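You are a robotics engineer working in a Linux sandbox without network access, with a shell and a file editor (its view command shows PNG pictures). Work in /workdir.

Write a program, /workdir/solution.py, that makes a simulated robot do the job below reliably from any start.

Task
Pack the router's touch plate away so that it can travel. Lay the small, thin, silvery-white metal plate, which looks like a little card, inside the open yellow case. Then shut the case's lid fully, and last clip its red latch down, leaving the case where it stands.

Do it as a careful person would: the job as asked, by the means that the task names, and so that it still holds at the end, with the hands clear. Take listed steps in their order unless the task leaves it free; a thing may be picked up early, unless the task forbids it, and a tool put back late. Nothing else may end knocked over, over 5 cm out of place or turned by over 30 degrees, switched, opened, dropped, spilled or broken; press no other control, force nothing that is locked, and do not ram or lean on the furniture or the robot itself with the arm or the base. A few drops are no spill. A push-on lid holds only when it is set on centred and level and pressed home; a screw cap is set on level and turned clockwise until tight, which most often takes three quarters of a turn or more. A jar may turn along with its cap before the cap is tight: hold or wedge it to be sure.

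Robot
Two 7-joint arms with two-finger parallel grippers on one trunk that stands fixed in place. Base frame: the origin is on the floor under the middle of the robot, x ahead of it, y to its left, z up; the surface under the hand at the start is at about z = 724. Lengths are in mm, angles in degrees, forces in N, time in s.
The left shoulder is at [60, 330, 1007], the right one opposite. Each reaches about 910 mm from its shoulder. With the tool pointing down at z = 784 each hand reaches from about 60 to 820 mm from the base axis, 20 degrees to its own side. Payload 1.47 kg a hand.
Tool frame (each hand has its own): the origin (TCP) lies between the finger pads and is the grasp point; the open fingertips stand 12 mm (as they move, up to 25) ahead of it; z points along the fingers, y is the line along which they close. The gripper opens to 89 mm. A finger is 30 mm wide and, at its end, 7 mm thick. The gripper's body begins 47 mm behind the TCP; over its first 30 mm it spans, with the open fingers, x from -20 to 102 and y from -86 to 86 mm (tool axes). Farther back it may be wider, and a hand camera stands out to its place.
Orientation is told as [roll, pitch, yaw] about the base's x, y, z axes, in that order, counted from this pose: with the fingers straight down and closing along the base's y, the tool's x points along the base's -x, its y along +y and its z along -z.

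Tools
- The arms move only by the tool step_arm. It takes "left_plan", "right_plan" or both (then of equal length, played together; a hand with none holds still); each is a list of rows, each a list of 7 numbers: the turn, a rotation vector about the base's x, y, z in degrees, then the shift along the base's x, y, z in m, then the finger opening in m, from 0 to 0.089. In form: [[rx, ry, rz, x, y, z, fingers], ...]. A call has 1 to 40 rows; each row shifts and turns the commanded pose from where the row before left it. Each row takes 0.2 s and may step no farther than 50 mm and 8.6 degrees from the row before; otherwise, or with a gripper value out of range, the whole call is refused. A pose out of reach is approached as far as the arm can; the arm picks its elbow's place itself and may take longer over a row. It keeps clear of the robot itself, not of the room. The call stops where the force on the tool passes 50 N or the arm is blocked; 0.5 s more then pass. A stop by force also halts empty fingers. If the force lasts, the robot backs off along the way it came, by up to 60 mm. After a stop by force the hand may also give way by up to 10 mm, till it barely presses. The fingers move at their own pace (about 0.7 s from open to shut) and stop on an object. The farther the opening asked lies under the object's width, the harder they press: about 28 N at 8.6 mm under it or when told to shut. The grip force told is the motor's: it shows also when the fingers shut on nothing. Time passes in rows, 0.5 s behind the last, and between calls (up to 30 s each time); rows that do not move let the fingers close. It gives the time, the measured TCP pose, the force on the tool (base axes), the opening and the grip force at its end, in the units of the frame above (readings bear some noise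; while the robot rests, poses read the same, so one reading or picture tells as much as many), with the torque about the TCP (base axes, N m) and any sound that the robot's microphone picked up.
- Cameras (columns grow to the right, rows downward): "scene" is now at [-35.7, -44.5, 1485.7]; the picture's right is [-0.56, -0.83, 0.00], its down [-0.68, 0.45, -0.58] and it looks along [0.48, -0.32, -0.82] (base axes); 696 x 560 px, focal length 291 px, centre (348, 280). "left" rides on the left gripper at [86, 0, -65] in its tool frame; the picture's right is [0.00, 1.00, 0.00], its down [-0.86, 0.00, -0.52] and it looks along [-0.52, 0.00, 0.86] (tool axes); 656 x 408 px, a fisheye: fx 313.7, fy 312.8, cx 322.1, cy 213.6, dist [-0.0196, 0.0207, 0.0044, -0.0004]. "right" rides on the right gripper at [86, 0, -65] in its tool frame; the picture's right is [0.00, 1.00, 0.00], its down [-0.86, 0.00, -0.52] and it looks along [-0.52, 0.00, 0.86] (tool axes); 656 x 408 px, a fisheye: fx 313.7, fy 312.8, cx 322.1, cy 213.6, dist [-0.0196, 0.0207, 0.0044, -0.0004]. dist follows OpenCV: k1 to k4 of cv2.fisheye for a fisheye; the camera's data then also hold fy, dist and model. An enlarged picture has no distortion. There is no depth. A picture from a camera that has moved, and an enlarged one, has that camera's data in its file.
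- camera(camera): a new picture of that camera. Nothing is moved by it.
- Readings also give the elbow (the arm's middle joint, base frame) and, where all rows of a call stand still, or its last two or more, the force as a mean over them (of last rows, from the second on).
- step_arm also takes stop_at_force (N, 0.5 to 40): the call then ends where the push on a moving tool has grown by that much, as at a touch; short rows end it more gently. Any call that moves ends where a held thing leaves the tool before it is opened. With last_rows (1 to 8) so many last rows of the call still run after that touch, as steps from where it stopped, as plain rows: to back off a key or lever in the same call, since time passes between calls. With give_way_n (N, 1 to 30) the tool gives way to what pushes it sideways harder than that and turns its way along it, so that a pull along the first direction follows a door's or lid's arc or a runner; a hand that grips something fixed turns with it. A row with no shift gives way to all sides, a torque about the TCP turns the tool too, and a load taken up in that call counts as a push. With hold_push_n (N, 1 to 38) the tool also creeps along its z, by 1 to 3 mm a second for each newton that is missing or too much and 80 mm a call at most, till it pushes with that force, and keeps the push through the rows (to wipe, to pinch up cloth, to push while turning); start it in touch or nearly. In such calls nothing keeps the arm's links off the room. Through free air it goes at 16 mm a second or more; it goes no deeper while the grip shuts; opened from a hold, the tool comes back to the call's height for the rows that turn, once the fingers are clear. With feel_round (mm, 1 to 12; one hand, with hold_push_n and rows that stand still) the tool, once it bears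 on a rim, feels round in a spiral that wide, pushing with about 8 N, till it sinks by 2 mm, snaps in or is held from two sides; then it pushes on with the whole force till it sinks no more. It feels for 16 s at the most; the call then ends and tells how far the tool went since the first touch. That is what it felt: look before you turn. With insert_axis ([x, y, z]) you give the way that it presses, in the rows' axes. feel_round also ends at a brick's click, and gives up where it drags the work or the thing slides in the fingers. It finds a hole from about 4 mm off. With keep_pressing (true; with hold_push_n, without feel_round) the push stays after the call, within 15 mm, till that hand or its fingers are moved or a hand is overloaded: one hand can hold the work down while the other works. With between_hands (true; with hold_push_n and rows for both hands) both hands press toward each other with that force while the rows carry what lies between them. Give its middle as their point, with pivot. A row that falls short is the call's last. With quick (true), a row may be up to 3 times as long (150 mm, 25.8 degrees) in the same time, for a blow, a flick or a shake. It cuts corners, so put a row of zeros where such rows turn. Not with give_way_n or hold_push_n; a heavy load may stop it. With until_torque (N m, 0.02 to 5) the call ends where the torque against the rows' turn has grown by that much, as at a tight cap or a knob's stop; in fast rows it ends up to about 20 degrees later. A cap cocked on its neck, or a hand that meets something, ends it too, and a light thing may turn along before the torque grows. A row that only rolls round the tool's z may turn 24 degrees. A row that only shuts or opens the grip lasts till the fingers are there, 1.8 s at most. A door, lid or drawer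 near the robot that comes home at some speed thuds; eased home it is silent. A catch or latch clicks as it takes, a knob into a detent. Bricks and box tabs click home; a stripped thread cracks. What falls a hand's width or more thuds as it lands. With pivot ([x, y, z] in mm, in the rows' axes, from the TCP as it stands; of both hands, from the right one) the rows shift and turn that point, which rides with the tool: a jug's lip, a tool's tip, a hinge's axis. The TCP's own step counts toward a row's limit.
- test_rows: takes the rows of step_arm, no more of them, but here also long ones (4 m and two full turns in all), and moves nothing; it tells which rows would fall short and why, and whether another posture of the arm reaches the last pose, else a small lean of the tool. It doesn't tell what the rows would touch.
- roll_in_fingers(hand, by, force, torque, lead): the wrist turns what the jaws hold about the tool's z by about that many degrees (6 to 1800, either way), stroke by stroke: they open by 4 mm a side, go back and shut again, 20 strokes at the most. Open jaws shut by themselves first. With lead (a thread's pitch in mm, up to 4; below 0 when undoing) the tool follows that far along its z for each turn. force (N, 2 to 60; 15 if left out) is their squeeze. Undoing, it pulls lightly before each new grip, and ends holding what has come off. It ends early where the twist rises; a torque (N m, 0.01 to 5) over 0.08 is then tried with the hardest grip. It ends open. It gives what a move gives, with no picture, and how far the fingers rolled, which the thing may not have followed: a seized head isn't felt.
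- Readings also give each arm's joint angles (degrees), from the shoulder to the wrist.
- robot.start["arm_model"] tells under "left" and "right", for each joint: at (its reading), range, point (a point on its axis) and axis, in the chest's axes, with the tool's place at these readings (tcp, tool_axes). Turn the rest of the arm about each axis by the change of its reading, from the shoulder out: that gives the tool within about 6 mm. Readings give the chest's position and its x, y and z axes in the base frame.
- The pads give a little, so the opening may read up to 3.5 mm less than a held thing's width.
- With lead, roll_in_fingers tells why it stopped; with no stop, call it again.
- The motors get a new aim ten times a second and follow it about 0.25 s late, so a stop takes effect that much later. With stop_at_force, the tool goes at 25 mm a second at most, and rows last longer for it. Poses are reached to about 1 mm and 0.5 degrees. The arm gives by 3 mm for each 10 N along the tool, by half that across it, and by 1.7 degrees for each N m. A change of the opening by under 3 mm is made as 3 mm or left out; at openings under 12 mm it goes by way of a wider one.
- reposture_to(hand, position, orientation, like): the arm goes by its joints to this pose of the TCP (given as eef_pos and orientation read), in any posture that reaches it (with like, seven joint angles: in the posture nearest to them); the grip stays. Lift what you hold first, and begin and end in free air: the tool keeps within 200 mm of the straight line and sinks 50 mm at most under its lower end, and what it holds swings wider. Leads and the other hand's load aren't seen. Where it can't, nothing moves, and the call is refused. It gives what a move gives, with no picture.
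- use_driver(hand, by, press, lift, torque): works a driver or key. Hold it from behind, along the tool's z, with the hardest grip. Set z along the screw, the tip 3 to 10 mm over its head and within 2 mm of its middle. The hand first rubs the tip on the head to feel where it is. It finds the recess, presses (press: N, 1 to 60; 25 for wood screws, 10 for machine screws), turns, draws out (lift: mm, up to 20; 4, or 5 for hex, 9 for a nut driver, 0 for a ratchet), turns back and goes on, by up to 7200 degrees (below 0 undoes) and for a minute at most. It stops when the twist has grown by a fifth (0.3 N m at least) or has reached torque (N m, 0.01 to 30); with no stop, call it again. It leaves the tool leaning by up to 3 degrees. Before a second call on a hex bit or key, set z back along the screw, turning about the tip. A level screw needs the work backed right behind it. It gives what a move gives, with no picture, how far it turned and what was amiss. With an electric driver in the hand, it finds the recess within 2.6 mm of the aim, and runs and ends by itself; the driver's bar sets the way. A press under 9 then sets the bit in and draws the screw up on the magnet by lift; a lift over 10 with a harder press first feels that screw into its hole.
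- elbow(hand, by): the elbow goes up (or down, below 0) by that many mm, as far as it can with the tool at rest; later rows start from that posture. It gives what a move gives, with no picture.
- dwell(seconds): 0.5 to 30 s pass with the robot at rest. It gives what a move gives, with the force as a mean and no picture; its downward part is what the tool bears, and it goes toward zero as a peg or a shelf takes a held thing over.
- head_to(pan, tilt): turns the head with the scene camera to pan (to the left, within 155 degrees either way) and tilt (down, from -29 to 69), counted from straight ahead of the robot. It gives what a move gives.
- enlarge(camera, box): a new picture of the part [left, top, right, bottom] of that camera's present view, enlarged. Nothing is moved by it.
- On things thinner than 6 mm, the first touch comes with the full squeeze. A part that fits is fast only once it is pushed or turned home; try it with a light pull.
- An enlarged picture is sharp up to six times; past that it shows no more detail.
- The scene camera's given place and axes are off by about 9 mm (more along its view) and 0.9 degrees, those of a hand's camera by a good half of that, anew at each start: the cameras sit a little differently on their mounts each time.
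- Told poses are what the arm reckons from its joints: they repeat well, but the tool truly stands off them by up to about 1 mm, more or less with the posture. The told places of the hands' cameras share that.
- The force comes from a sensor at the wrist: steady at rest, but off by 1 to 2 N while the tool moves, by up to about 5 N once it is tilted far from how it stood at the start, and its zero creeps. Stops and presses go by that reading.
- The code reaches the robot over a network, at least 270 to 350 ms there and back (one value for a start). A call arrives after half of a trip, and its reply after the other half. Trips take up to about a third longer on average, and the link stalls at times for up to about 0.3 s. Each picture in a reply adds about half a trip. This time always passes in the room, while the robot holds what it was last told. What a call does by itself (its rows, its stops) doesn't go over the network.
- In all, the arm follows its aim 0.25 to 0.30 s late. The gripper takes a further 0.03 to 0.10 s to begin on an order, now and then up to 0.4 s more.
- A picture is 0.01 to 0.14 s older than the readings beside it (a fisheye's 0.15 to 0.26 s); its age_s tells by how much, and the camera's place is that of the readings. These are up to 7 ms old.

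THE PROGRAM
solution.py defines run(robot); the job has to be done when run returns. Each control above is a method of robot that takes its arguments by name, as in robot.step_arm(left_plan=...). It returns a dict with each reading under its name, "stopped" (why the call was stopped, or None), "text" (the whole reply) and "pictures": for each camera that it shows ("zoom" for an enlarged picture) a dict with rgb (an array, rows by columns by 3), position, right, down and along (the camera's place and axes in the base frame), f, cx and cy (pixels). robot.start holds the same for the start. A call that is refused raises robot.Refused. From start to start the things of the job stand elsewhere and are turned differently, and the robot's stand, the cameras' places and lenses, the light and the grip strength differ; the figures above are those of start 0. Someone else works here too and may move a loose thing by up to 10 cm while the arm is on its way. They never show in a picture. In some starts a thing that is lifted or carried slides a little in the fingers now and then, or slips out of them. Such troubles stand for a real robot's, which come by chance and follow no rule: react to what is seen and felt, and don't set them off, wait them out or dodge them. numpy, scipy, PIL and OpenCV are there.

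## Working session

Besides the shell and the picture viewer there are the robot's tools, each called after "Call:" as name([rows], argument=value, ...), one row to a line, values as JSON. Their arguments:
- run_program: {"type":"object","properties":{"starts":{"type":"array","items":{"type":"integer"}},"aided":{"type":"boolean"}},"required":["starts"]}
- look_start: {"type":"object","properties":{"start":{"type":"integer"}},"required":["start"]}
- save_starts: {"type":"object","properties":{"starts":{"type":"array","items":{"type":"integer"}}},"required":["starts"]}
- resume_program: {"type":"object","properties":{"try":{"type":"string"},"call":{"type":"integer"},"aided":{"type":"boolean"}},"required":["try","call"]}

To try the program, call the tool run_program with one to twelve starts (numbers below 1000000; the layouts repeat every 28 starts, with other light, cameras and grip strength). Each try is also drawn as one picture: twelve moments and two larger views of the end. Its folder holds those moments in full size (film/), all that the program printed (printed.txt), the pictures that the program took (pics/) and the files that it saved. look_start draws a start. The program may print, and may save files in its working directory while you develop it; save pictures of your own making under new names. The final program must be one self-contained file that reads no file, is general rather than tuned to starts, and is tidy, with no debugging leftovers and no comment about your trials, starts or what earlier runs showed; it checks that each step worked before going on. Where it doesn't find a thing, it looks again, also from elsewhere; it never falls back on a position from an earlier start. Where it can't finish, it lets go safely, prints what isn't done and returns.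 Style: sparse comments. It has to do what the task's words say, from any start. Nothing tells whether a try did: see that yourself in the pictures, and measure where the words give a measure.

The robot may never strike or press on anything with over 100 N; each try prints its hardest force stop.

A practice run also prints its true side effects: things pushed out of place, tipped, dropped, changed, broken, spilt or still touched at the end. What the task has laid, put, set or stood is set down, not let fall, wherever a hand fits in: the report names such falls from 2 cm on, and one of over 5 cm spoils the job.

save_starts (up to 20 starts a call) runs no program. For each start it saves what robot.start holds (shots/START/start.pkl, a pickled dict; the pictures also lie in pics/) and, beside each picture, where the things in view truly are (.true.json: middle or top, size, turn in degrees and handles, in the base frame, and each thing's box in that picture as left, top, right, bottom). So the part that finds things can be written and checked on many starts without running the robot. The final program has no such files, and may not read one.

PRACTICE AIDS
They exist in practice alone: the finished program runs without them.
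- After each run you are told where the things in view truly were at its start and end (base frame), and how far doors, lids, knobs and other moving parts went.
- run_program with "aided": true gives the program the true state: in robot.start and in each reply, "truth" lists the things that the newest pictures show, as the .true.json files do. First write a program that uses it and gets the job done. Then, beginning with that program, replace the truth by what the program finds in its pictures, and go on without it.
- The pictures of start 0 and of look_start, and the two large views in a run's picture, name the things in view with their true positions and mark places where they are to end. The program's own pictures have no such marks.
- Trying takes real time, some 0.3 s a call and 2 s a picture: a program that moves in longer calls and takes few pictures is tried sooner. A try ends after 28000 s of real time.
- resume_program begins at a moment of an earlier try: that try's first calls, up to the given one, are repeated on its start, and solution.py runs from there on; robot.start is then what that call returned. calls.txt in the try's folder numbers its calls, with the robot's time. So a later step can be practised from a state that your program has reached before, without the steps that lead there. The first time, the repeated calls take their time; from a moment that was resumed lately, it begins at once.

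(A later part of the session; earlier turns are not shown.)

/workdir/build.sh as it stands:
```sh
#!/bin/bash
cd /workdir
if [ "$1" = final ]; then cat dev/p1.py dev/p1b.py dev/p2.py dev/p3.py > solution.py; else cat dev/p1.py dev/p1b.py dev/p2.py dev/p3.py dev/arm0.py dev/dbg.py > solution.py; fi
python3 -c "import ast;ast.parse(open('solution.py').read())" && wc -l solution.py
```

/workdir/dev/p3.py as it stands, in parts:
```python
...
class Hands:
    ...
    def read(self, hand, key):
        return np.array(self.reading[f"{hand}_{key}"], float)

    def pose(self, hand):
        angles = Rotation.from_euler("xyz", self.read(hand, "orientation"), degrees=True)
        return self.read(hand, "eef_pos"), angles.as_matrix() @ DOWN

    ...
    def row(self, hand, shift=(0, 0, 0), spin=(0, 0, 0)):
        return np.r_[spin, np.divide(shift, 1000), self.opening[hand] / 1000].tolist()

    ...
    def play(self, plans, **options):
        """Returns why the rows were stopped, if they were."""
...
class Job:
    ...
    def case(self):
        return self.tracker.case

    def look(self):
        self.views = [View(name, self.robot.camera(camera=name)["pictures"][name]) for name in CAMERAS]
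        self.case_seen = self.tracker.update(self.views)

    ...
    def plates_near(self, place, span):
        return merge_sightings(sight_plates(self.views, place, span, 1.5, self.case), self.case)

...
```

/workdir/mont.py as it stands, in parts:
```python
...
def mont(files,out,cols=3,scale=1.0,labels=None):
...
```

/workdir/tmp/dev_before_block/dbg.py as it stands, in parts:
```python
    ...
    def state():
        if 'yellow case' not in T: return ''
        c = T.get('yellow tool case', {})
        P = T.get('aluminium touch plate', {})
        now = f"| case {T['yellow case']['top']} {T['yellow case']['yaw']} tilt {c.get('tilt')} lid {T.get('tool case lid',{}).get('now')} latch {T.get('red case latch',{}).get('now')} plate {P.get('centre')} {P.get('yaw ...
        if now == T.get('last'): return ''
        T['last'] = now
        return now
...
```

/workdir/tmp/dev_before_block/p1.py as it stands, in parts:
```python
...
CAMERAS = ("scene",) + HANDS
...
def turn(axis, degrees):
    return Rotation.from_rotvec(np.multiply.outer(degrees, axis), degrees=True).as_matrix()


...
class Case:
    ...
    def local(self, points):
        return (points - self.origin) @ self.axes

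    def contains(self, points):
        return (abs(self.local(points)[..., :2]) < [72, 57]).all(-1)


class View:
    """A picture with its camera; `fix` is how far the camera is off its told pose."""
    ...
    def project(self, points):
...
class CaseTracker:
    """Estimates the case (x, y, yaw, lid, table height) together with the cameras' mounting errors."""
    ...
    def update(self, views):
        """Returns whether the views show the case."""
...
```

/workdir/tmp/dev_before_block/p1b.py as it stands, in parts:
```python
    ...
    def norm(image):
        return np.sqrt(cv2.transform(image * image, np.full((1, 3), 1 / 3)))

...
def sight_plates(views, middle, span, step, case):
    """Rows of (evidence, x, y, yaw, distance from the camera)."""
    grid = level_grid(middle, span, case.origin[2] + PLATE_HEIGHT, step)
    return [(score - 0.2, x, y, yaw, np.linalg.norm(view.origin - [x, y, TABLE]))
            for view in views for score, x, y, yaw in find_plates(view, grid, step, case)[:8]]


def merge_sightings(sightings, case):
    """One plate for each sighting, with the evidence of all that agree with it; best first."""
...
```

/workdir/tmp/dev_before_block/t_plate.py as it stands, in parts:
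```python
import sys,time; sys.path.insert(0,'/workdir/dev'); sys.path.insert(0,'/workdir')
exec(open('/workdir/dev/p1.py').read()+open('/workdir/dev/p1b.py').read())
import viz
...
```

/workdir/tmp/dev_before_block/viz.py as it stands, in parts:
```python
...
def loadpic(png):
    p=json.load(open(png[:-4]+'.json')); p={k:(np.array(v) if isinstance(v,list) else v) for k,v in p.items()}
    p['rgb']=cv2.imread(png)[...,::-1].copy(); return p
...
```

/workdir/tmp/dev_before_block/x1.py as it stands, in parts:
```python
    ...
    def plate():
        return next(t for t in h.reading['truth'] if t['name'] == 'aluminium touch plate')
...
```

```bash
cd /workdir && sed -n 1,330p dev/p3.py
```

```text
class Setback(Exception):
    """A step did not go as planned."""


class Blocked(Setback):
    """A hand did not get to where it was sent."""


def other(hand):
    return HANDS[hand == "left"]


def cheapest(plans):
    return sorted(plans, key=lambda plan: plan.cost)


class Hands:
    """Moves the arms; each goes out from its parking place through a gate and comes back through one."""

    def __init__(self, robot):
        self.robot, self.reading = robot, robot.start
        self.arms = {hand: Arm(robot.start, hand) for hand in HANDS}
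        self.opening = dict.fromkeys(HANDS, 89.0)
        self.out, self.clicked = [], False

    def read(self, hand, key):
        return np.array(self.reading[f"{hand}_{key}"], float)

    def pose(self, hand):
        angles = Rotation.from_euler("xyz", self.read(hand, "orientation"), degrees=True)
        return self.read(hand, "eef_pos"), angles.as_matrix() @ DOWN

    def obstacles(self, hand, joints=None):
        """An arm and the head's mast as spheres."""
        joints = self.read(hand, "joint angles") if joints is None else joints
        centres, radii = self.arms[hand].spheres(joints[None], 0)
        return np.vstack([np.c_[centres[0], radii][12:], MAST])

    def row(self, hand, shift=(0, 0, 0), spin=(0, 0, 0)):
        return np.r_[spin, np.divide(shift, 1000), self.opening[hand] / 1000].tolist()

    def rows(self, hand, way, step):
        rows, (position, rotation) = [], self.pose(hand)
        for goal, aim in way:
            spin = Rotation.from_matrix(aim @ rotation.T).as_rotvec(degrees=True)
            count = int(max(np.linalg.norm(goal - position), 5 * np.linalg.norm(spin)) / step) + 1
            rows += count * [self.row(hand, (goal - position) / count, spin / count)]
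            position, rotation = goal, aim
        return rows

    def play(self, plans, **options):
        """Returns why the rows were stopped, if they were."""
        for first in range(0, max(map(len, plans.values())), 40):
            batch = {hand + "_plan": rows[first:first + 40] for hand, rows in plans.items()}
            self.reading = self.robot.step_arm(**batch, **options)
            self.clicked |= "click" in str(self.reading.get("heard"))
            if self.reading["stopped"]:
                return self.reading["stopped"]
        return None

    def move(self, hand, way, step=30, **options):
        stopped = self.play({hand: self.rows(hand, way, step)}, **options)
        if "left the tool" in str(stopped):
            raise Setback("what was held has slipped from the fingers")
        if np.linalg.norm(self.pose(hand)[0] - way[-1][0]) > 8:
            self.arms[hand].bumps.append(self.read(hand, "joint angles"))
            raise Blocked(f"the {hand} hand " + ("has met something" if stopped else "fell short"))

    def creep(self, hand, way):
        self.move(hand, way, 5, stop_at_force=7)

    def touch_down(self, hand, pose, early=7):
        """Lowers the hand till it touches, which should be at the pose or at most `early` mm over it."""
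        position, rotation = pose
        if not any(self.play({hand: self.rows(hand, [(position + height * Z, rotation)], step)}, stop_at_force=force)
                   for height, step, force in ((7, 5, 6), (-12, 1, 3))):
            raise Setback("nothing was felt under the hand")
        if self.pose(hand)[0][2] > position[2] + early:
            raise Blocked("the hand did not get down")

    def fingers(self, hand, opening):
        self.opening[hand] = opening
        self.play({hand: 2 * [self.row(hand)]})

    def holds(self, hand, width):
        return -4 < self.read(hand, "grip_width") - width < 3.5

    def grasp(self, hand, width, rise=0.0):
        """Shuts the fingers slowly, rising by that share of what their tips come forward; returns whether they hold."""
        rows, back = [], -self.pose(hand)[1][:, 2]
        for opening in np.linspace(self.opening[hand], width - 12, 9)[1:]:
            growth = tip_length(max(opening, width)) - tip_length(max(self.opening[hand], width))
            self.opening[hand] = opening
            rows.append(self.row(hand, rise * growth * back))
        return not self.play({hand: rows}) and self.holds(hand, width)

    def swing(self, hand, pose):
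        joints = self.arms[hand].upright(pose[0][None], pose[1][None])[0]
        angles = Rotation.from_matrix(pose[1] @ DOWN).as_euler("xyz", degrees=True)
        try:
            self.reading = self.robot.reposture_to(hand=hand, position=pose[0].tolist(),
                                                   orientation=angles.tolist(), like=joints.tolist())
        except self.robot.Refused as refusal:
            raise Setback(refusal) from refusal
        if self.reading["stopped"]:
            raise Setback(self.reading["stopped"])

    def in_reach(self, hand, way):
        reply = self.robot.test_rows(**{hand + "_plan": self.rows(hand, way, 200)[:40]})
        return not any("fall short" in key for key in reply)

    def go_out(self, hand, gate):
        self.out.append(hand)
        self.swing(hand, gate)

    def park(self, hand):
        arm = self.arms[hand]
        place = arm.shoulder * [1, 1, 0] + turn(Z, 45 * arm.side) @ [GATE_RADIUS, 0, TRAVEL_HEIGHT]
        self.swing(hand, (place, turn(Z, -60 * arm.side) @ DOWN))
        self.out = [h for h in self.out if h != hand]
        if self.opening[hand] < 89:
            self.fingers(hand, 89)

    def enter(self, plans, opening):
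        """Takes a hand to the start of the first plan that its arm can follow."""
        for plan in plans[:8]:
            with suppress(Setback):
                self.go_out(plan.hand, plan.way[0])
                if self.in_reach(plan.hand, plan.way[1:]):
                    break
            self.park(plan.hand)
        else:
            raise Setback("no way there is in reach")
        self.opening[plan.hand] = opening
        self.move(plan.hand, plan.way[1:3])
        return plan


class Job:
    def __init__(self, robot):
        self.robot, self.hands, self.tracker = robot, Hands(robot), CaseTracker()
        self.views, self.clutter, self.case_seen = [], None, False
        self.last_seen, self.doubts, self.blocked, self.retakes = [], [], [], 0
        self.tumbled, self.face_down, self.turnings_left = False, False, 6

    @property
    def case(self):
        return self.tracker.case

    def look(self):
        self.views = [View(name, self.robot.camera(camera=name)["pictures"][name]) for name in CAMERAS]
        self.case_seen = self.tracker.update(self.views)

    def looks(self, spots=()):
        """Looks from the parking places, then from over one spot after another; yields the views that are new."""
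        self.look()
        views = self.views
        self.clutter = Clutter(views)
        yield views
        for spot, twist in itertools.product([*spots, *LOOKOUTS], (0, 110, -110)):
            hand = HANDS[int(spot[1] < 0)]
            arm = self.hands.arms[hand]
            pose = arm.lookout(spot, twist)
            if not self.case_seen:
                self.robot.head_to(pan=float(azimuth(spot)), tilt=58)
            with suppress(Setback):
                self.hands.go_out(hand, arm.gate(*pose))
                self.hands.move(hand, [pose])
            self.look()
            self.withdraw()
            views = views + [self.views[CAMERAS.index(hand)]]
            self.clutter = Clutter(views)
            yield views[-1:]

    def find_case(self):
        if not any(self.case_seen for _ in self.looks()):
            raise Setback("the case is not to be seen")

    def case_moved(self, before):
        """Looks again, which also refines the estimate."""
        self.look()
        return (np.linalg.norm(self.case.origin - before.origin) > 12
                or abs(self.case.yaw - before.yaw) > 6 or abs(self.case.lid - before.lid) > 8)

    def check_case(self, before):
        if self.case_moved(before):
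            raise Setback("the case has been moved")

    def plans(self, hands, options, build, opening, lids=None, joints=None, others=None, nearness=0):
        found = []
        for hand in hands:
            arm = self.hands.arms[hand]
            ways = [build(arm, *option) for option in options]
            costs, postures = way_costs(arm, ways, opening, self.case, self.case.lid if lids is None else lids,
                                        self.clutter, self.hands.obstacles(other(hand), others), joints, nearness)
            found += [Plan(costs[i], hand, options[i], ways[i], postures[i]) for i in np.flatnonzero(costs < np.inf)]
        return cheapest(plan for plan in found if not any(self.was_blocked(*pose, opening) for pose in plan.way))

    def was_blocked(self, position, rotation, opening):
        """Whether a hand has met something on its way down to much the same pose."""
        return any(width == opening and np.linalg.norm(place - position) < 10 and np.vdot(axes, rotation) > 2.5
                   for place, axes, width in self.blocked)

    def retreat(self, hand):
        """Backs out along the tool, goes up, round the lid if need be, and parks."""
        hands, lid = self.hands, self.case.lid if self.case else LID_OPEN
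        position, rotation = hands.pose(hand)

        def build(arm, standoff, aside):
            back = arm.way_in(position, rotation, lid, standoff)[2]
            gate, over, via = arm.way_in(back[0] + aside, rotation, lid, 0)
            return [(position, rotation), back, via, over, gate]

        plans = self.plans([hand], RETREATS, build, hands.opening[hand], joints=hands.read(hand, "joint angles"),
                           nearness=6) if self.case else []
        plans = cheapest(p._replace(cost=p.cost - p.option[0] / 10 + 2 * any(p.option[1])) for p in plans)
        way = plans[0].way if plans else build(hands.arms[hand], *RETREATS[0])
        if hands.play({hand: hands.rows(hand, way[1:2], 15)}):
            raise Setback(f"the {hand} hand is caught")
        hands.move(hand, way[2:])
        hands.park(hand)

    def withdraw(self):
        for hand in 3 * self.hands.out[::-1]:
            with suppress(Setback):
                if hand in self.hands.out:
                    self.retreat(hand)
        if self.hands.out:
            raise Setback("a hand cannot be drawn back")

    def plates_near(self, place, span):
        return merge_sightings(sight_plates(self.views, place, span, 1.5, self.case), self.case)

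    def find_plate(self):
        def belief(plate):
            return (plate.evidence + 0.1 * any(np.linalg.norm(plate.place - p) < 110 for p in self.last_seen)
                    - 0.2 * sum(np.linalg.norm(plate.place - p) < 20 for p in self.doubts))

        sightings, best = [], None
        for views in self.looks(self.last_seen + ([self.case.origin] if self.case else [])):
            if self.case:
                sightings += sight_plates(views, AREA.mean(1), 1200, 2.0, self.case)
                best = max(merge_sightings(sightings, self.case), key=belief, default=None)
                if best and belief(best) > 0.36:
                    break
        if best is None or belief(best) < 0.1:
            raise Setback("the plate is not to be seen" if self.case else "the case is not to be seen")
        self.clutter.leave_out(best)
        return best

    def close_in(self, hand, plate, pose_at):
        """Comes down to the pose that `pose_at` gives for the plate, checking on the way that nothing has moved."""
        case = self.case
        for height, trust in ((45, 1), (12, 0.5)):
            self.check_case(case)
            near = self.plates_near(plate.place, 300)
            same = [p for p in near if p.evidence > 0.08 and np.linalg.norm(p.place - plate.place) < 15
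                    and abs(wrap(p.yaw - plate.yaw, 180)) < 15]
            if same:
                plate = Plate(plate.evidence + same[0].evidence, plate.place + trust * (same[0].place - plate.place),
                              plate.yaw + trust * wrap(same[0].yaw - plate.yaw, 180))
            if plate.evidence < 0.4 or (near and not same and near[0].evidence > 0.3):
                self.doubts.append(plate.place)
                raise Setback("the plate is not where it was seen")
            self.descend(hand, pose_at(plate), height)
        self.descend(hand, pose_at(plate))
        return plate

    def descend(self, hand, pose, height=0):
        try:
            if height:
                self.hands.creep(hand, [(pose[0] + height * Z, pose[1])])
            else:
                self.hands.touch_down(hand, pose)
        except Blocked:
            self.blocked.append((*pose, self.hands.opening[hand]))
            raise

    def lifted(self, pose):
        """The plate is lifted no higher than it must be, in case it slips."""
        return pose[0] + (15 if self.case.contains(pose[0]) and not self.face_down else 72) * Z, pose[1]

    def clear_places(self, spots):
        """Ways in which the plate could lie on bare table."""
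        spots = [np.array([*spot, self.case.origin[2]]) for spot in spots]
        return [Plate(1, spot, yaw) for spot in spots for yaw in range(0, 180, 30)
                if self.clutter.at(level_grid(spot, 100, 0, 10)).max() < 0.2
                and case_distance(self.case, self.case.lid, spot + 100 * Z) > 100]

    def exposure(self, way):
        """For how many mm a carried plate passes over other things or off the table."""
        corners = np.array([position for position, _ in way[:3]])
        points = np.linspace(corners[:-1], corners[1:], 40)[..., None, :] + 20 * np.array(RING)
        outside = (abs(self.case.local(points)[..., :2]) > [100, 85]).any(-1)
        return (self.clutter.at(points) * outside).mean((0, 2)) @ np.linalg.norm(np.diff(corners, axis=0), axis=1)

    def carries(self, hand, start, joints, width, places=()):
        """Ways to one of the places, else into the case, else to where the other hand can go on; high over clutter."""
        def build(arm, *option):
            way, high = carry_way(self.case, start, width, *option), np.r_[start[0][:2], TABLE + 160]
            return way if self.exposure(way) < 100 else carry_way(self.case, (high, start[1]), width, *option)

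        def ways(options):
            plans = self.plans([hand], options, build, width + RELEASE, joints=joints) if options else []
            return cheapest(p._replace(cost=p.cost + max(self.exposure(p.way) - 35, 0) / 2) for p in plans)

        def relays(places):
            twists = next(twists for across, _, twists in PINCHES if across == width)
            plans = ways([(None, 0, self.case.local(place), yaw + twist - self.case.yaw)
                          for _, place, yaw in places for twist in twists])
            return cheapest(p._replace(cost=100 + p.cost + np.linalg.norm(p.option[2]) / 30) for p in plans)

        elsewhere = [spot for spot in HANDOVER_SPOTS if np.linalg.norm(start[0][:2] - spot) > 80]
        return relays(places) or ways(CARRIES) or relays(self.clear_places(elsewhere))

    def picks(self, plate):
        """Plans for the best kind of pinch that can take the plate and carry it on."""
        def build(arm, width, opening, twist):
            grip = pinch_pose(plate.place, plate.yaw + twist, opening)
            return arm.way_in(*grip, self.case.lid, 110) + [grip]

        for width, opening, twists in PINCHES:
            picks = []
            for pick in self.plans(HANDS, [(width, opening, twist) for twist in twists], build, opening):
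                lifted = self.lifted(pinch_pose(plate.place, plate.yaw + pick.option[2], width))
                onward = self.carries(pick.hand, lifted, pick.joints[2], width)
                picks += [pick._replace(cost=pick.cost + plan.cost) for plan in onward[:1]]
            if picks:
```

```bash
cd /workdir && sed -n 330,620p dev/p3.py; cat dev/dbg.py dev/replay.py mont.py
```

```text
            if picks:
                return cheapest(picks)
        return []

    def drag(self, plate):
        """Slides a plate under the shut fingertips to where it can be pinched; False if there is no way."""
        case, inside = self.case, self.case.contains(plate.place)
        outline = plate.place + 30 * Z + OUTLINE @ turn(Z, plate.yaw).T

        def room(shift):
            return case_distance(case, case.lid, outline + shift).min()

        def pose_at(plate, offset, twist):
            return pinch_pose(plate.place + turn(Z, plate.yaw) @ offset, plate.yaw + twist, 0)

        if inside:
            shifts = [case.at([depth, 0, CASE_FLOOR]) - plate.place for depth in (12, 25, 0)]
        else:
            shifts = [turn(Z, angle) @ (length * X) for length in (45, 80) for angle in range(0, 360, 30)]
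            shifts = [shift for shift in shifts if min(room(t * shift) for t in (0.2, 0.5, 1)) > min(room(0), 5) - 1]
            around = level_grid(plate.place, 110, 0, 10)
            shifts.sort(key=lambda shift: 200 * self.clutter.at(around + shift).mean() - min(room(shift), 70))
        for shift in shifts:
            def build(arm, *option):
                start = pose_at(plate, *option)
                return arm.way_in(*start, case.lid, 110) + [start, (start[0] + shift, start[1])]

            if self.picks(plate._replace(place=plate.place + shift)):
                plans = self.plans(HANDS, DRAGS, build, 0)
                if plans:
                    break
        else:
            return False
        ahead = 0 * X if inside else shift @ turn(Z, plate.yaw) / np.linalg.norm(shift)
        plans = [p._replace(cost=p.cost + np.linalg.norm(p.option[0]) / 20 - ahead @ p.option[0] / 4) for p in plans]
        plan = self.hands.enter(cheapest(plans), 0)
        self.close_in(plan.hand, plate, lambda plate: pose_at(plate, *plan.option))
        self.last_seen = [plate.place + shift]
        count = int(np.linalg.norm(shift) / 3) + 1
        rows = 3 * [self.hands.row(plan.hand)] + count * [self.hands.row(plan.hand, shift / count)]
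        self.hands.play({plan.hand: rows}, hold_push_n=4)
        return True

    def topple(self, hand):
        """Passes a finger low over the spot between the open fingers, which lays flat a plate that stands on edge."""
        (position, rotation), opening = self.hands.pose(hand), self.hands.opening[hand]

        def build(arm, side):
            return [(position + 15 * Z + side * way * rotation[:, 1], rotation) for way in (0, opening / 2 + 16)]

        plans = self.plans([hand], [(-1,), (1,)], build, opening, joints=self.hands.read(hand, "joint angles"))
        if plans:
            self.hands.creep(hand, plans[0].way)

    def shows_underside(self, hand, plate):
        """Judged from the last view from above and one of the plate in the fingers."""
        above = self.views[CAMERAS.index(hand)]
        close = View(hand, self.robot.camera(camera=hand)["pictures"][hand])
        close.fix = above.fix
        held = plate._replace(place=np.r_[self.hands.pose(hand)[0][:2], plate.place[2]])
        return 0 < max(line_contrast(above, plate), line_contrast(close, held)) < 2.6

    def turnings(self, plates, limit=72):
        """Plans to turn the plate over, for those of its places that leave room for the hand to lean low."""
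        def build(arm, plate, twist):
            swing, sweep = turning_way(plate, twist)
            return arm.way_in(*swing[0], self.case.lid, 110) + swing + sweep

        options = [(plate, twist) for plate in plates for twist in (90, 270)]
        return [p for p in self.plans(HANDS, options, build, END_OPENING) if p.cost < limit] if options else []

    def turn_over(self, plate, plans):
        hands = self.hands
        self.face_down, self.turnings_left = False, self.turnings_left - 1
        _, hand, (_, twist), *_ = hands.enter(plans, END_OPENING)
        plate = self.close_in(hand, plate, lambda plate: turning_way(plate, twist)[0][0])
        swing, sweep = turning_way(plate, twist)
        self.last_seen = [plate.place]
        try:
            if not hands.grasp(hand, PLATE_LENGTH, 0.9):
                raise Setback("the fingers missed the plate")
            hands.move(hand, swing[1:-1], 20)
            hands.touch_down(hand, swing[-1], 18)
        finally:
            hands.fingers(hand, END_OPENING)
        hands.move(hand, sweep[:2], 20)
        hands.fingers(hand, 0)
        hands.creep(hand, sweep[2:])

    def stow_plate(self):
        """A plate that has fallen is taken up again, turned right side up and laid down properly."""
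        hands, plate = self.hands, self.find_plate()
        turnings = self.turnings([plate] if self.face_down else [])
        if turnings:
            self.turn_over(plate, turnings)
            return False
        inside, picks = self.case.contains(plate.place), self.picks(plate)
        self.retakes += inside
        hemmed_in = any(np.linalg.norm((place - plate.place)[:2]) < 25 for place, *_ in self.blocked)
        if (hemmed_in or not picks) and self.retakes <= 5 and self.drag(plate):
            return False
        if inside and plate.evidence > 0.2 and (not picks or self.retakes > 5):
            print("The plate fell into the case and could not be laid down again; it is left lying there.")
            return True
        if not picks:
            self.doubts.append(plate.place)
            raise Setback("the plate is out of reach")
        width, opening, _ = picks[0].option
        pick = hands.enter(picks, opening)
        plate = self.close_in(pick.hand, plate, lambda p: pinch_pose(p.place, p.yaw + pick.option[2], opening))
        floor = hands.pose(pick.hand)[0][2] - tip_length(opening)
        if not hands.grasp(pick.hand, width, 0.7):
            empty = hands.read(pick.hand, "grip_width") < width - 10
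            self.doubts.append(plate.place)
            hands.fingers(pick.hand, opening)
            if empty:
                self.topple(pick.hand)
            raise Setback("the fingers missed the plate")
        self.doubts = []
        if not inside:
            self.tracker.felt_table(floor)
        self.face_down = self.tumbled and self.turnings_left > 0 and self.shows_underside(pick.hand, plate)
        if self.face_down and self.turnings([plate]):
            hands.fingers(pick.hand, opening)
            return False
        self.turnings_left -= self.face_down
        turnings = self.turnings(self.clear_places(TURNING_SPOTS) if self.face_down else [], 60)
        self.carry(pick.hand, width, [plan.option[0] for plan in turnings])
        hands.play({pick.hand: 8 * [hands.row(pick.hand, 14 * Z)]})
        self.look()
        return any(p.evidence > 0.1 and self.case.contains(p.place) for p in self.plates_near(self.case.origin, 240))

    def carry(self, hand, width, places):
        """Takes the held plate away and lays it down. If that fails, it is put back."""
        hands, home = self.hands, self.hands.pose(hand)
        trail = [self.lifted(home)]
        try:
            for _ in range(3):
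                case = self.case
                plans = self.carries(hand, trail[-1], hands.read(hand, "joint angles"), width, places)
                plan = next((plan for plan in plans[:12] if hands.in_reach(hand, plan.way)), None)
                if plan is None:
                    raise Setback("no way for the plate is in reach")
                for pose, step in zip(plan.way, (10, 20)):
                    hands.move(hand, [pose], step)
                    trail.append(pose)
                if not self.case_moved(case):
                    break
            else:
                raise Setback("the case keeps moving")
            *onward, down = carry_way(self.case, plan.way[0], width, *plan.option)[2:]
            hands.move(hand, onward, 22)
            hands.touch_down(hand, down, 18)
            if not hands.holds(hand, width):
                raise Setback("the plate has slipped from the fingers")
        except Setback:
            if hands.holds(hand, width):
                position, rotation = hands.pose(hand)
                hands.move(hand, [(np.r_[position[:2], trail[-1][0][2]], rotation)] + trail[::-1], 20)
                hands.touch_down(hand, home, 18)
            else:
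                self.tumbled, self.face_down = True, False
            raise
        finally:
            hands.fingers(hand, width + RELEASE)
            self.last_seen = [np.r_[hands.pose(hand)[0][:2], TABLE]]

    def shut_lid(self):
        """Turns the lid to where it stays up by itself or, from there, eases it shut by its handle."""
        hands = self.hands
        self.find_case()
        case = self.case
        if case.lid < 3:
            return True
        edge, handle = (edge_pose, EDGE_GRIPS, 35.0), (handle_pose, HANDLE_GRIPS, 14.0)
        stages = [(edge, LID_BALANCED), (handle, LID_BALANCED)] if case.lid > 85 else [(handle, 0), (edge, 40)]
        for (grip, options, width), goal in stages:
            arc = np.linspace(case.lid, goal, 4).tolist()

            def build(arm, *option):
                poses = [grip(case, lid, *option) for lid in arc]
                return arm.way_in(*poses[0], arc[0]) + poses + arm.way_in(*poses[-1], goal)[::-1]

            plans = self.plans(HANDS, options, build, width + 28, 3 * arc[:1] + arc + 3 * arc[-1:], nearness=6)
            if plans:
                break
        plan = hands.enter(plans, width + 28)
        self.check_case(case)
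        case = self.case
        hands.creep(plan.hand, [grip(case, case.lid, *plan.option)])
        try:
            if not hands.grasp(plan.hand, width):
                raise Setback("the fingers missed the lid")
            easing = goal + np.array([5, 3.5, 2.5, 1.8, 1.2, 0.6, 0, -0.5])
            angles = np.r_[np.arange(case.lid - 2, goal + 6, -2.5), easing]
            hands.move(plan.hand, [grip(case, lid, *plan.option) for lid in angles], 20)
            self.tracker.turned_lid(goal)
        finally:
            hands.fingers(plan.hand, width + 28)
        return False

    def clip_latch(self):
        """One hand backs the case while the other folds the latch down; then both press till it clicks."""
        hands = self.hands
        self.find_case()
        case = self.case
        if case.lid > 3:
            return self.shut_lid()

        def pokes(hand, points, others=None):
            def build(arm, *option):
                poses = [poke_pose(self.case, point, *option) for point in points]
                return arm.way_in(*poses[0], 0) + poses + arm.way_in(*poses[-1], 0)[:0:-1]

            return cheapest(plan._replace(cost=plan.cost + abs(plan.option[0]) / 30)
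                            for plan in self.plans([hand], POKES, build, 0, 0, others=others, nearness=6))

        backs = [back._replace(cost=back.cost + push.cost) for hand in HANDS for back in pokes(hand, [BACKSTOP])[:24:2]
                 for push in pokes(other(hand), FOLD[::2] + FOLD[-1:], back.joints[3])[:1]]
        back = hands.enter(cheapest(backs), 0)
        self.check_case(case)
        hands.creep(back.hand, [poke_pose(self.case, BACKSTOP, *back.option)])
        push = hands.enter(pokes(other(back.hand), FOLD[::2] + FOLD[-1:]), 0)
        self.check_case(case)
        hands.clicked = False
        fold = [poke_pose(self.case, point, *push.option) for point in FOLD]
        hands.creep(push.hand, fold[:1])
        hands.move(push.hand, fold[1:], 4, stop_at_force=20)
        return self.squeeze(back.hand, push.hand)

    def squeeze(self, back, push):
        hands, along = self.hands, self.case.axes[:, 0]

        def close(distance, rows):
            return hands.play({hand: rows * [hands.row(hand, sign * distance / rows * along)] + [hands.row(hand)]
                               for hand, sign in ((back, 1), (push, -1))})

        start = {hand: hands.read(hand, "force") for hand in HANDS}
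        travel = 0.0
        try:
            while not hands.clicked and travel < 40:
                force = max(np.linalg.norm(hands.read(hand, "force") - start[hand]) for hand in HANDS)
                if force > 45:
                    break
                travel += 1.2
                if close(1.2, 1):
                    break
        finally:
            close(-travel - 6, 10)
        return hands.clicked

    def attempt(self, step, tries):
        setbacks = 0
        for _ in range(tries):
            try:
                done, setbacks = step(), 0
            except (Setback, self.robot.Refused) as trouble:
                print(f"{step.__name__}: {trouble}")
                done, setbacks = False, setbacks + 1
            self.withdraw()
            if done or setbacks == 8:
                break
        return done


def run(robot):
    job = Job(robot)
    left_to_do = {"the plate is not in the case": (job.stow_plate, 20),
                  "the lid is not shut": (job.shut_lid, 8),
                  "the latch is not clipped": (job.clip_latch, 5)}
    try:
        job.tracker.update([View(name, robot.start["pictures"][name]) for name in CAMERAS])
        try:
            for hand in HANDS:
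                job.hands.park(hand)
        except Setback:
            for hand in HANDS[::-1]:
                job.hands.park(hand)
        for name, (step, tries) in list(left_to_do.items()):
            if not job.attempt(step, tries):
                break
            del left_to_do[name]
    except (Setback, robot.Refused) as trouble:
        print(f"Stopped: {trouble}")
    print("Not done: " + "; ".join(left_to_do) if left_to_do else "Done: plate in the case, lid shut, latch clipped.")


import time as _time
_run = run
def run(robot):
    np.set_printoptions(suppress=True, precision=1, linewidth=200)
    T = {}
    def note(res):
        for t in res.get('truth') or []: T[t['name']] = t
    note(robot.start)
    S = dict(robot.start)
    if 'arm_model' not in S: S['arm_model'] = ARM
    if any(c not in S.get('pictures', {}) for c in CAMERAS):
        S['pictures'] = {}
        for c in CAMERAS:
            r = robot.camera(camera=c); note(r); S['pictures'][c] = r['pictures'][c]
    class R:
        Refused = robot.Refused
        start = S
        def __getattr__(s, name):
            def f(**k):
                try: res = getattr(robot, name)(**k)
                except robot.Refused as e:
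                    print('   REFUSED', name, str(e)[:200]); raise
                note(res)
                if name == 'test_rows':
                    if any('fall short' in key for key in res): print('   test:', res['text'][:300].replace('\n', ' '))
                elif name not in ('camera', 'enlarge'):
                    hs = [h for h in HANDS if h + '_plan' in k or k.get('hand') == h]
                    print(f"   t={res['time_s']:.0f} {name[:4]}", *[f"{h[0]} p={res[h+'_eef_pos']} F={res[h+'_force']} w={res[h+'_grip_width']} J={np.round(res[h+'_joint angles']).astype(int).tolist()}" for h in hs], ('STOP ' + res['stopped'][:14] + ' ' + res['stopped'][30:75]) if res['stopped'] else '', res.get('heard') or '', state())
                return res
            return f
    def state():
        if 'yellow case' not in T: return ''
        c = T.get('yellow tool case', {})
        P = T.get('aluminium touch plate', {})
        now = f"| case {T['yellow case']['top']} {T['yellow case']['yaw']} tilt {c.get('tilt')} lid {T.get('tool case lid',{}).get('now')} latch {T.get('red case latch',{}).get('now')} plate {P.get('centre')} {P.get('yaw')} {P.get('tilt')}"
        if now == T.get('last'): return ''
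        T['last'] = now
        return now
    u0 = CaseTracker.update
    def update(s, views):
        t = _time.time(); r = u0(s, views); e = ''
        if r and 'yellow case' in T:
            c = T['yellow case']; e = np.r_[s.state[:2] - c['top'][:2], wrap(s.state[2] - c['yaw']), s.state[3] - T['tool case lid']['now']]
        print(' LOOK', r, s.state[:5], 'sd', np.sqrt(np.diag(s.cov))[:4], 'err', e, f'{_time.time()-t:.1f}s')
        return r
    CaseTracker.update = update
    global merge_sightings
    p0 = merge_sightings
    def merge_sightings(*a):
        r = p0(*a); u = []
        for x in r:
            if all(np.linalg.norm(x[1] - y[1]) > 20 for y in u): u.append(x)
        P = T.get('aluminium touch plate')
        print(' PLATES', [(round(float(e), 2), p[:2].round(1).tolist(), round(float(y))) for e, p, y in u[:3]], P and (P['centre'], P['yaw'], P.get('tilt')))
        return r
    global line_contrast
    l0 = line_contrast
    def line_contrast(*a):
        r = l0(*a); print(' FACE', round(float(r), 2)); return r
    e0 = Hands.enter
    def enter(s, plans, opening):
        print(' PLANS', len(plans), [(round(float(p.cost), 1), p.hand[0], p.option) for p in plans[:3]])
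        r = e0(s, plans, opening); print(' TOOK', r.hand, r.option, 'J', r.joints[2].round().astype(int).tolist()); return r
    Hands.enter = enter
    t = _time.time(); _run(R()); print('real', round(_time.time() - t), 'cpu', round(_time.process_time()))
    print('.' + ' ' * 1500 + '.')
import sys,re,glob,os
os.environ['OMP_NUM_THREADS']='1'; os.environ['OPENBLAS_NUM_THREADS']='1'
sys.path.insert(0,'/workdir/dev')
exec(open('/workdir/dev/p1.py').read())
import viz
from multiprocessing import Pool
np.set_printoptions(suppress=True,precision=1,linewidth=200)
def go(d):
    pics=sorted(glob.glob(d+'/pics/*.png')); by={c:[p for p in pics if p.endswith(c+'.png')] for c in CAMERAS}
    looks=[l for l in open(d+'/printed.txt') if l.startswith(' LOOK')]
    tr=CaseTracker(); out=[]; lid=None; worst=np.zeros(4); wold=np.zeros(4)
    for k,l in enumerate(looks):
        a=[np.array(x.split(),float) for x in re.findall(r'\[([^\]]*)\]',l)]
        if len(a[-1])!=4 or k>=len(by['right']): continue
        truth=a[0][:4]-a[-1]
        if lid is not None and abs(truth[3]-lid)>10: tr.turned_lid(73 if truth[3]>30 else 0)
        lid=truth[3]
        r=tr.update([View(c,viz.loadpic(by[c][k])) for c in CAMERAS])
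        e=tr.state[:4]-truth; e[2]=wrap(e[2])
        if k>1: worst=np.maximum(worst,abs(e)); wold=np.maximum(wold,abs(a[-1]))
        if k>1 and (abs(e)>[3.5,3.5,1.5,2]).any(): out.append(f'   {k} {r} new {e} old {a[-1]}')
    return f'{d} worst {worst} old {wold}\n'+'\n'.join(out)
if __name__=='__main__':
    with Pool(min(len(sys.argv)-1,os.cpu_count())) as p:
        for r in p.imap(go,sys.argv[1:]): print(r.rstrip(),flush=True)
import sys,cv2,numpy as np
def mont(files,out,cols=3,scale=1.0,labels=None):
    ims=[cv2.imread(f) if isinstance(f,str) else f for f in files]
    h=max(i.shape[0] for i in ims); w=max(i.shape[1] for i in ims)
    rows=(len(ims)+cols-1)//cols
    M=np.zeros((rows*h,cols*w,3),np.uint8)
    for k,i in enumerate(ims):
        i=i.copy()
        if labels: cv2.putText(i,str(labels[k]),(5,20),0,0.7,(0,255,0),2)
        M[(k//cols)*h:(k//cols)*h+i.shape[0],(k%cols)*w:(k%cols)*w+i.shape[1]]=i
    if scale!=1: M=cv2.resize(M,None,fx=scale,fy=scale,interpolation=cv2.INTER_AREA)
    cv2.imwrite(out,M)
if __name__=='__main__':
    mont(sys.argv[4:],sys.argv[1],int(sys.argv[2]),float(sys.argv[3]),[f.split('/')[-1][:14] if 'shots' not in f else f.split('/')[1] for f in sys.argv[4:]])
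```

```bash
cd /workdir && python3 - <<'E'
import cv2,sys
from mont import mont
n=['018_left','037_scene','045_left','046_right','051_right','057_right','064_right','071_scene','079_scene','080_left','081_right','088_right']
ims=[cv2.resize(cv2.imread(f'runs/035_start2026/pics/{k}.png'),(656,408)) if 'scene' in k else cv2.imread(f'runs/035_start2026/pics/{k}.png') for k in n]
mont(ims,'tmp/a.png',3,0.8,n)
E
```

```text
(no output)
```

View /workdir/tmp/a.png

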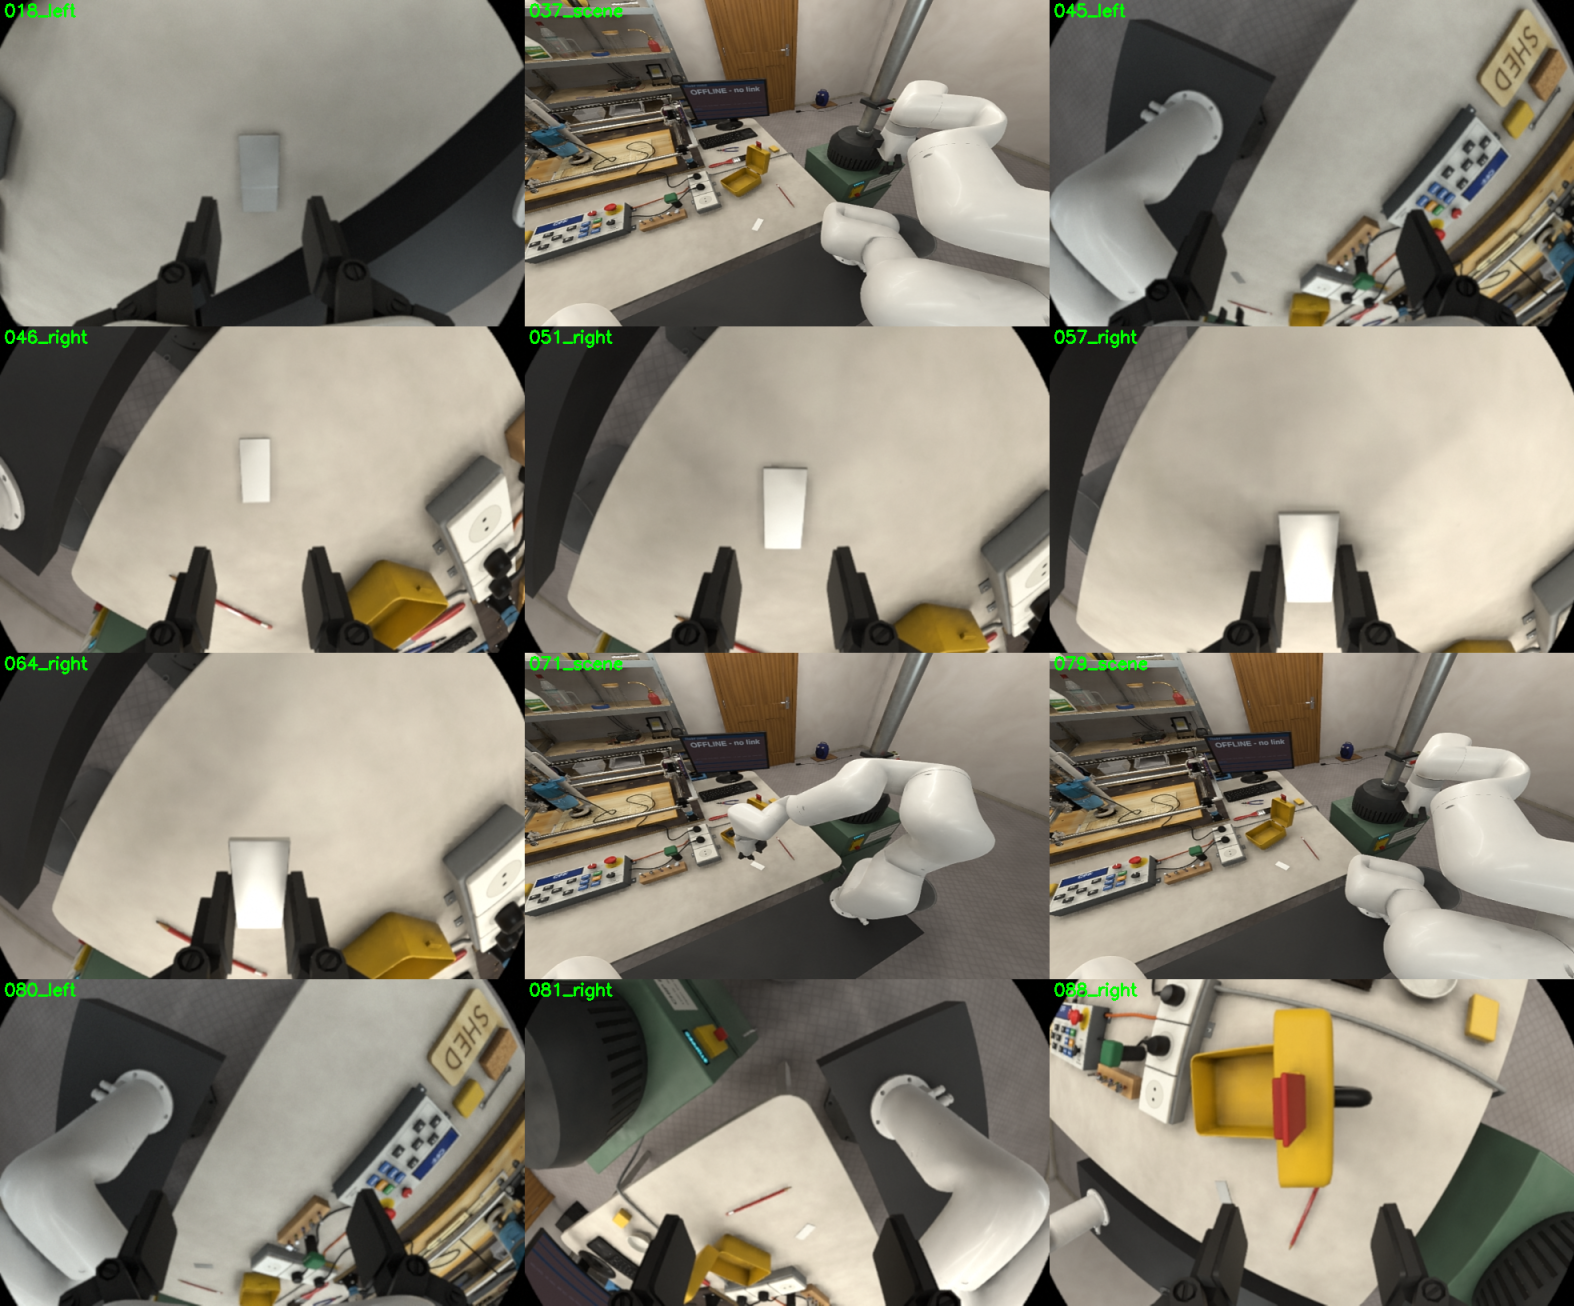

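```bash
cd /workdir && cat dev/viz.py | head -20; cat > dev/t_false.py <<'E'
import sys,glob,os
sys.path.insert(0,'/workdir/dev'); sys.path.insert(0,'/workdir')
exec(open('/workdir/dev/p1.py').read()+open('/workdir/dev/p1b.py').read())
import viz
from mont import mont
np.set_printoptions(suppress=True,precision=1,linewidth=200)
d='runs/035_start2026/pics/'
tr=CaseTracker()
for k in [(0,0,0),(5,6,7),(12,13,14),(17,18,19),(37,38,39),(44,45,46),(49,50,51),(62,63,64),(71,72,73)]:
    views=[View(c,viz.loadpic(f'{d}{i:03d}_{c}.png')) for c,i in zip(CAMERAS,k)]
    tr.update(views)
print(tr.state[:5])
ims=[]
for v in views:
    s=sight_plates([v],tr.case.origin,240,1.5,tr.case)
    print(v.name,[np.round(x,2).tolist() for x in s])
    im=cv2.imread(f'{d}{k[CAMERAS.index(v.name)]:03d}_{v.name}.png')
    for e,x,y,yaw,_ in s:
        pts=v.project(np.array([x,y,727])+np.array([[-30,-12.5,0],[30,-12.5,0],[30,12.5,0],[-30,12.5,0]])@turn(Z,yaw).T)
        cv2.polylines(im,[pts.round().astype(np.int32)],True,(255,0,255),1)
    ims.append(im)
for p in merge_sightings(sight_plates(views,tr.case.origin,240,1.5,tr.case),tr.case): print(p,tr.case.contains(p.place),tr.case.local(p.place))
mont(ims,'tmp/a.png',2,1.3)
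E
python3 dev/t_false.py
```

```text
import numpy as np, cv2, pickle, json
from scipy.spatial.transform import Rotation as Rot
def project(pic,P):
    d=np.asarray(P,float)-pic['position']
    x,y,z=d@np.array(pic['right']),d@np.array(pic['down']),d@np.array(pic['along'])
    if pic.get('model')=='fisheye':
        r=np.hypot(x,y); th=np.arctan2(r,z); k=pic['dist']; t2=th*th
        s=th*(1+t2*(k[0]+t2*(k[1]+t2*(k[2]+t2*k[3]))))/np.maximum(r,1e-9)
        return np.stack([pic['cx']+pic['f']*x*s,pic['cy']+pic['fy']*y*s],-1)
    z=np.maximum(z,1e-6)
    return np.stack([pic['cx']+pic['f']*x/z,pic['cy']+pic['f']*y/z],-1)
def plane(pic,o,e1,e2,r1,r2,k=3,grid=20):
    a=np.arange(r1[0],r1[1],1/k); b=np.arange(r2[1],r2[0],-1/k)
    P=o+a[None,:,None]*e1+b[:,None,None]*e2
    uv=project(pic,P).astype(np.float32)
    im=cv2.remap(pic['rgb'][...,::-1].copy(),uv[...,0],uv[...,1],cv2.INTER_CUBIC)
    if grid:
        ov=im.copy()
        for x in range(int(np.ceil(r1[0]/grid))*grid,r1[1],grid):
            c=int((x-r1[0])*k); cv2.line(ov,(c,0),(c,im.shape[0]),(255,255,0),1); cv2.putText(im,str(x),(c+1,12),0,0.4,(255,0,0),1);cv2.putText(ov,str(x),(c+1,12),0,0.4,(255,0,0),1)
[ 573.1 -126.7  109.8  103.6  724.2]
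scene [[0.14, 555.05, -134.24, 56.0, 970.88], [0.01, 534.05, -122.24, 44.0, 957.45], [0.0, 618.05, -29.24, 164.0, 1005.4]]
left [[0.02, 538.55, -18.74, 176.0, 799.82], [0.02, 559.55, -38.24, 16.0, 823.64]]
right [[0.01, 532.55, -206.24, 100.0, 256.1], [0.0, 543.05, -228.74, 160.0, 271.97]]
Plate(evidence=np.float64(0.14182375371456146), place=array([ 555.1, -134.2,  728.2]), yaw=np.float64(56.0)) True [-1.  19.5  4. ]
Plate(evidence=np.float64(0.017068669199943542), place=array([538.6, -18.7, 724.2]), yaw=np.float64(176.0)) False [113.3  -4.2   0. ]
Plate(evidence=np.float64(0.01682943105697632), place=array([559.6, -38.2, 724.2]), yaw=np.float64(16.0)) False [ 87.8 -17.3   0. ]
Plate(evidence=np.float64(0.012082457542419434), place=array([ 534.1, -122.2,  728.2]), yaw=np.float64(44.0)) True [17.5 35.2  4. ]
Plate(evidence=np.float64(0.007240608334541321), place=array([ 532.6, -206.2,  724.2]), yaw=np.float64(100.0)) False [-61.1  65.1   0. ]
Plate(evidence=np.float64(0.0002792477607727051), place=array([ 543.1, -228.7,  724.2]), yaw=np.float64(160.0)) False [-85.8  62.8   0. ]
Plate(evidence=np.float64(2.3409724235534668e-05), place=array([618.1, -29.2, 724.2]), yaw=np.float64(164.0)) False [ 76.5 -75.4   0. ]
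```

View /workdir/tmp/a.png

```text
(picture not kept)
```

```bash
cd /workdir && cat > dev/t_laid.py <<'E'
import sys,glob,os,json
os.environ['OMP_NUM_THREADS']='1'; os.environ['OPENBLAS_NUM_THREADS']='1'
sys.path.insert(0,'/workdir/dev'); sys.path.insert(0,'/workdir')
exec(open('/workdir/dev/p1.py').read()+open('/workdir/dev/p1b.py').read())
import viz
from multiprocessing import Pool
np.set_printoptions(suppress=True,precision=1,linewidth=200)
def go(d):
    num=lambda f:int(f.split('/')[-1].split('_')[0])
    pics=sorted(glob.glob(d+'/pics/*.png'),key=num); have=set(pics)
    looks=[[f'{d}/pics/000_{c}.png' for c in CAMERAS]]
    for p in pics:
        if p.endswith('scene.png') and num(p)>0:
            l=[f'{d}/pics/{num(p)+i:03d}_{c}.png' for i,c in enumerate(CAMERAS)]
            if all(x in have for x in l): looks.append(l)
    def over(f):
        p=json.load(open(f[:-4]+'.json')); return 924.5<p['position'][2]<936 and abs(p['along'][2]+0.86)<0.02
    ks=[(k,i) for k,l in enumerate(looks) for i in (1,2) if over(l[i])]
    if not ks: return d+' none'
    k,i=ks[-1]; tr=CaseTracker()
    for l in looks[:2]+looks[max(2,k-2):k+1]:
        views=[View(c,viz.loadpic(f)) for c,f in zip(CAMERAS,l)]; tr.update(views)
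    v=views[i]; case=tr.case
    ax=v.axes; toolz=np.array([0,0,-1.]); toolx=-(ax[2]-ax[2]@toolz*toolz); toolx/=np.linalg.norm(toolx)
    tcp=v.origin-86*toolx+65*toolz
    own=merge_sightings(sight_plates([v],case.origin,240,1.5,case),case)
    ins=[p for p in own if case.contains(p.place)]
    oth=[(w.name,round(float(s[0]),2)) for w in views if w is not v for s in sight_plates([w],case.origin,240,1.5,case) if case.contains(np.array([s[1],s[2],728]))]
    return f"{d[5:]} {looks[k][i].split('/')[-1]} tcp in case {case.contains(tcp)} own {[(round(float(p.evidence),2),round(float(np.linalg.norm((p.place-tcp)[:2])),1)) for p in ins[:2]]} others {oth}"
if __name__=='__main__':
    with Pool(os.cpu_count()) as p:
        for r in p.imap(go,sys.argv[1:]): print(r,flush=True)
E
nproc; timeout 560 python3 dev/t_laid.py runs/035_* runs/034_* runs/033_*
```

```text
2
035_start2026 073_right.png tcp in case False own [] others [('scene', 0.15), ('scene', 0.02)]
035_start2027 041_left.png tcp in case True own [(0.33, 0.8)] others [('scene', 0.41)]
035_start2028 041_left.png tcp in case True own [(0.37, 5.2)] others [('scene', 0.49), ('right', 0.08)]
035_start2029 041_right.png tcp in case True own [(0.42, 3.7)] others []
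034_start2014 042_right.png tcp in case True own [(0.4, 1.6)] others [('scene', 0.42)]
034_start2015 041_right.png tcp in case True own [(0.49, 0.9)] others [('scene', 0.42)]
034_start2016 060_right.png tcp in case True own [(0.35, 2.1)] others [('scene', 0.48)]
034_start2017 041_left.png tcp in case True own [(0.4, 1.5)] others [('scene', 0.37)]
034_start2018 041_left.png tcp in case True own [(0.36, 1.1)] others [('scene', 0.48), ('right', 0.05)]
034_start2019 042_right.png tcp in case True own [(0.45, 4.2)] others [('scene', 0.09)]
034_start2020 043_right.png tcp in case True own [(0.4, 2.2)] others [('scene', 0.45), ('left', 0.03)]
034_start2021 052_right.png tcp in case True own [(0.32, 2.1)] others [('scene', 0.29)]
034_start2022 041_left.png tcp in case True own [(0.43, 1.8)] others [('scene', 0.42)]
034_start2023 109_left.png tcp in case True own [(0.28, 1.9)] others [('scene', 0.37), ('right', 0.43)]
034_start2024 041_right.png tcp in case True own [(0.33, 0.4)] others [('scene', 0.38)]
034_start2025 078_right.png tcp in case True own [(0.4, 5.5)] others [('scene', 0.4)]
033_start2002 062_right.png tcp in case True own [(0.44, 0.6)] others [('scene', 0.22)]
033_start2003 043_right.png tcp in case True own [(0.35, 1.8)] others [('scene', 0.37)]
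033_start2004 041_right.png tcp in case True own [(0.37, 2.7)] others [('scene', 0.42)]
033_start2005 041_left.png tcp in case True own [(0.29, 2.2)] others [('scene', 0.41)]
033_start2006 041_left.png tcp in case True own [(0.4, 4.3)] others [('scene', 0.43)]
033_start2007 042_right.png tcp in case True own [(0.49, 5.1)] others [('scene', 0.46)]
033_start2008 042_left.png tcp in case True own [(0.42, 4.9)] others [('scene', 0.15)]
033_start2009 042_left.png tcp in case True own [(0.36, 1.1)] others [('scene', 0.0)]
033_start2010 098_right.png tcp in case True own [(0.42, 2.5)] others [('scene', 0.32)]
033_start2011 096_left.png tcp in case True own [(0.38, 2.8)] others []
033_start2012 069_left.png tcp in case True own [(0.39, 1.7)] others [('scene', 0.04)]
033_start2013 043_right.png tcp in case True own [(0.37, 2.8)] others [('scene', 0.46)]
```

```bash
cd /workdir && python3 - <<'E'
s=open('dev/p3.py').read()
def rep(a,b):
    global s
    assert s.count(a)==1,a
    s=s.replace(a,b)
rep('''    def plates_near(self, place, span):
        return merge_sightings(sight_plates(self.views, place, span, 1.5, self.case), self.case)
''','''    def plates_near(self, views, place, span):
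        return merge_sightings(sight_plates(views, place, span, 1.5, self.case), self.case)
''')
rep('self.plates_near(plate.place, 300)','self.plates_near(self.views, plate.place, 300)')
rep('''        hands.play({pick.hand: 8 * [hands.row(pick.hand, 14 * Z)]})
        self.look()
        return any(p.evidence > 0.1 and self.case.contains(p.place) for p in self.plates_near(self.case.origin, 240))
''','''        return self.case.contains(hands.pose(pick.hand)[0]) and self.sees_plate_in_case(pick.hand)

    def sees_plate_in_case(self, hand):
        """Judged by the camera of the hand over the case alone, as its arm may stand in the others' view."""
        self.hands.play({hand: 8 * [self.hands.row(hand, 14 * Z)]})
        self.look()
        plates = self.plates_near([self.views[CAMERAS.index(hand)]], self.case.origin, 240)
        return any(plate.evidence > 0.15 and self.case.contains(plate.place) for plate in plates)
''')
open('dev/p3.py','w').write(s)
E
grep -n plates_near dev/p3.py; ./build.sh
```

```text
233:    def plates_near(self, views, place, span):
258:            near = self.plates_near(self.views, plate.place, 300)
464:        plates = self.plates_near([self.views[CAMERAS.index(hand)]], self.case.origin, 240)
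1249 solution.py
```

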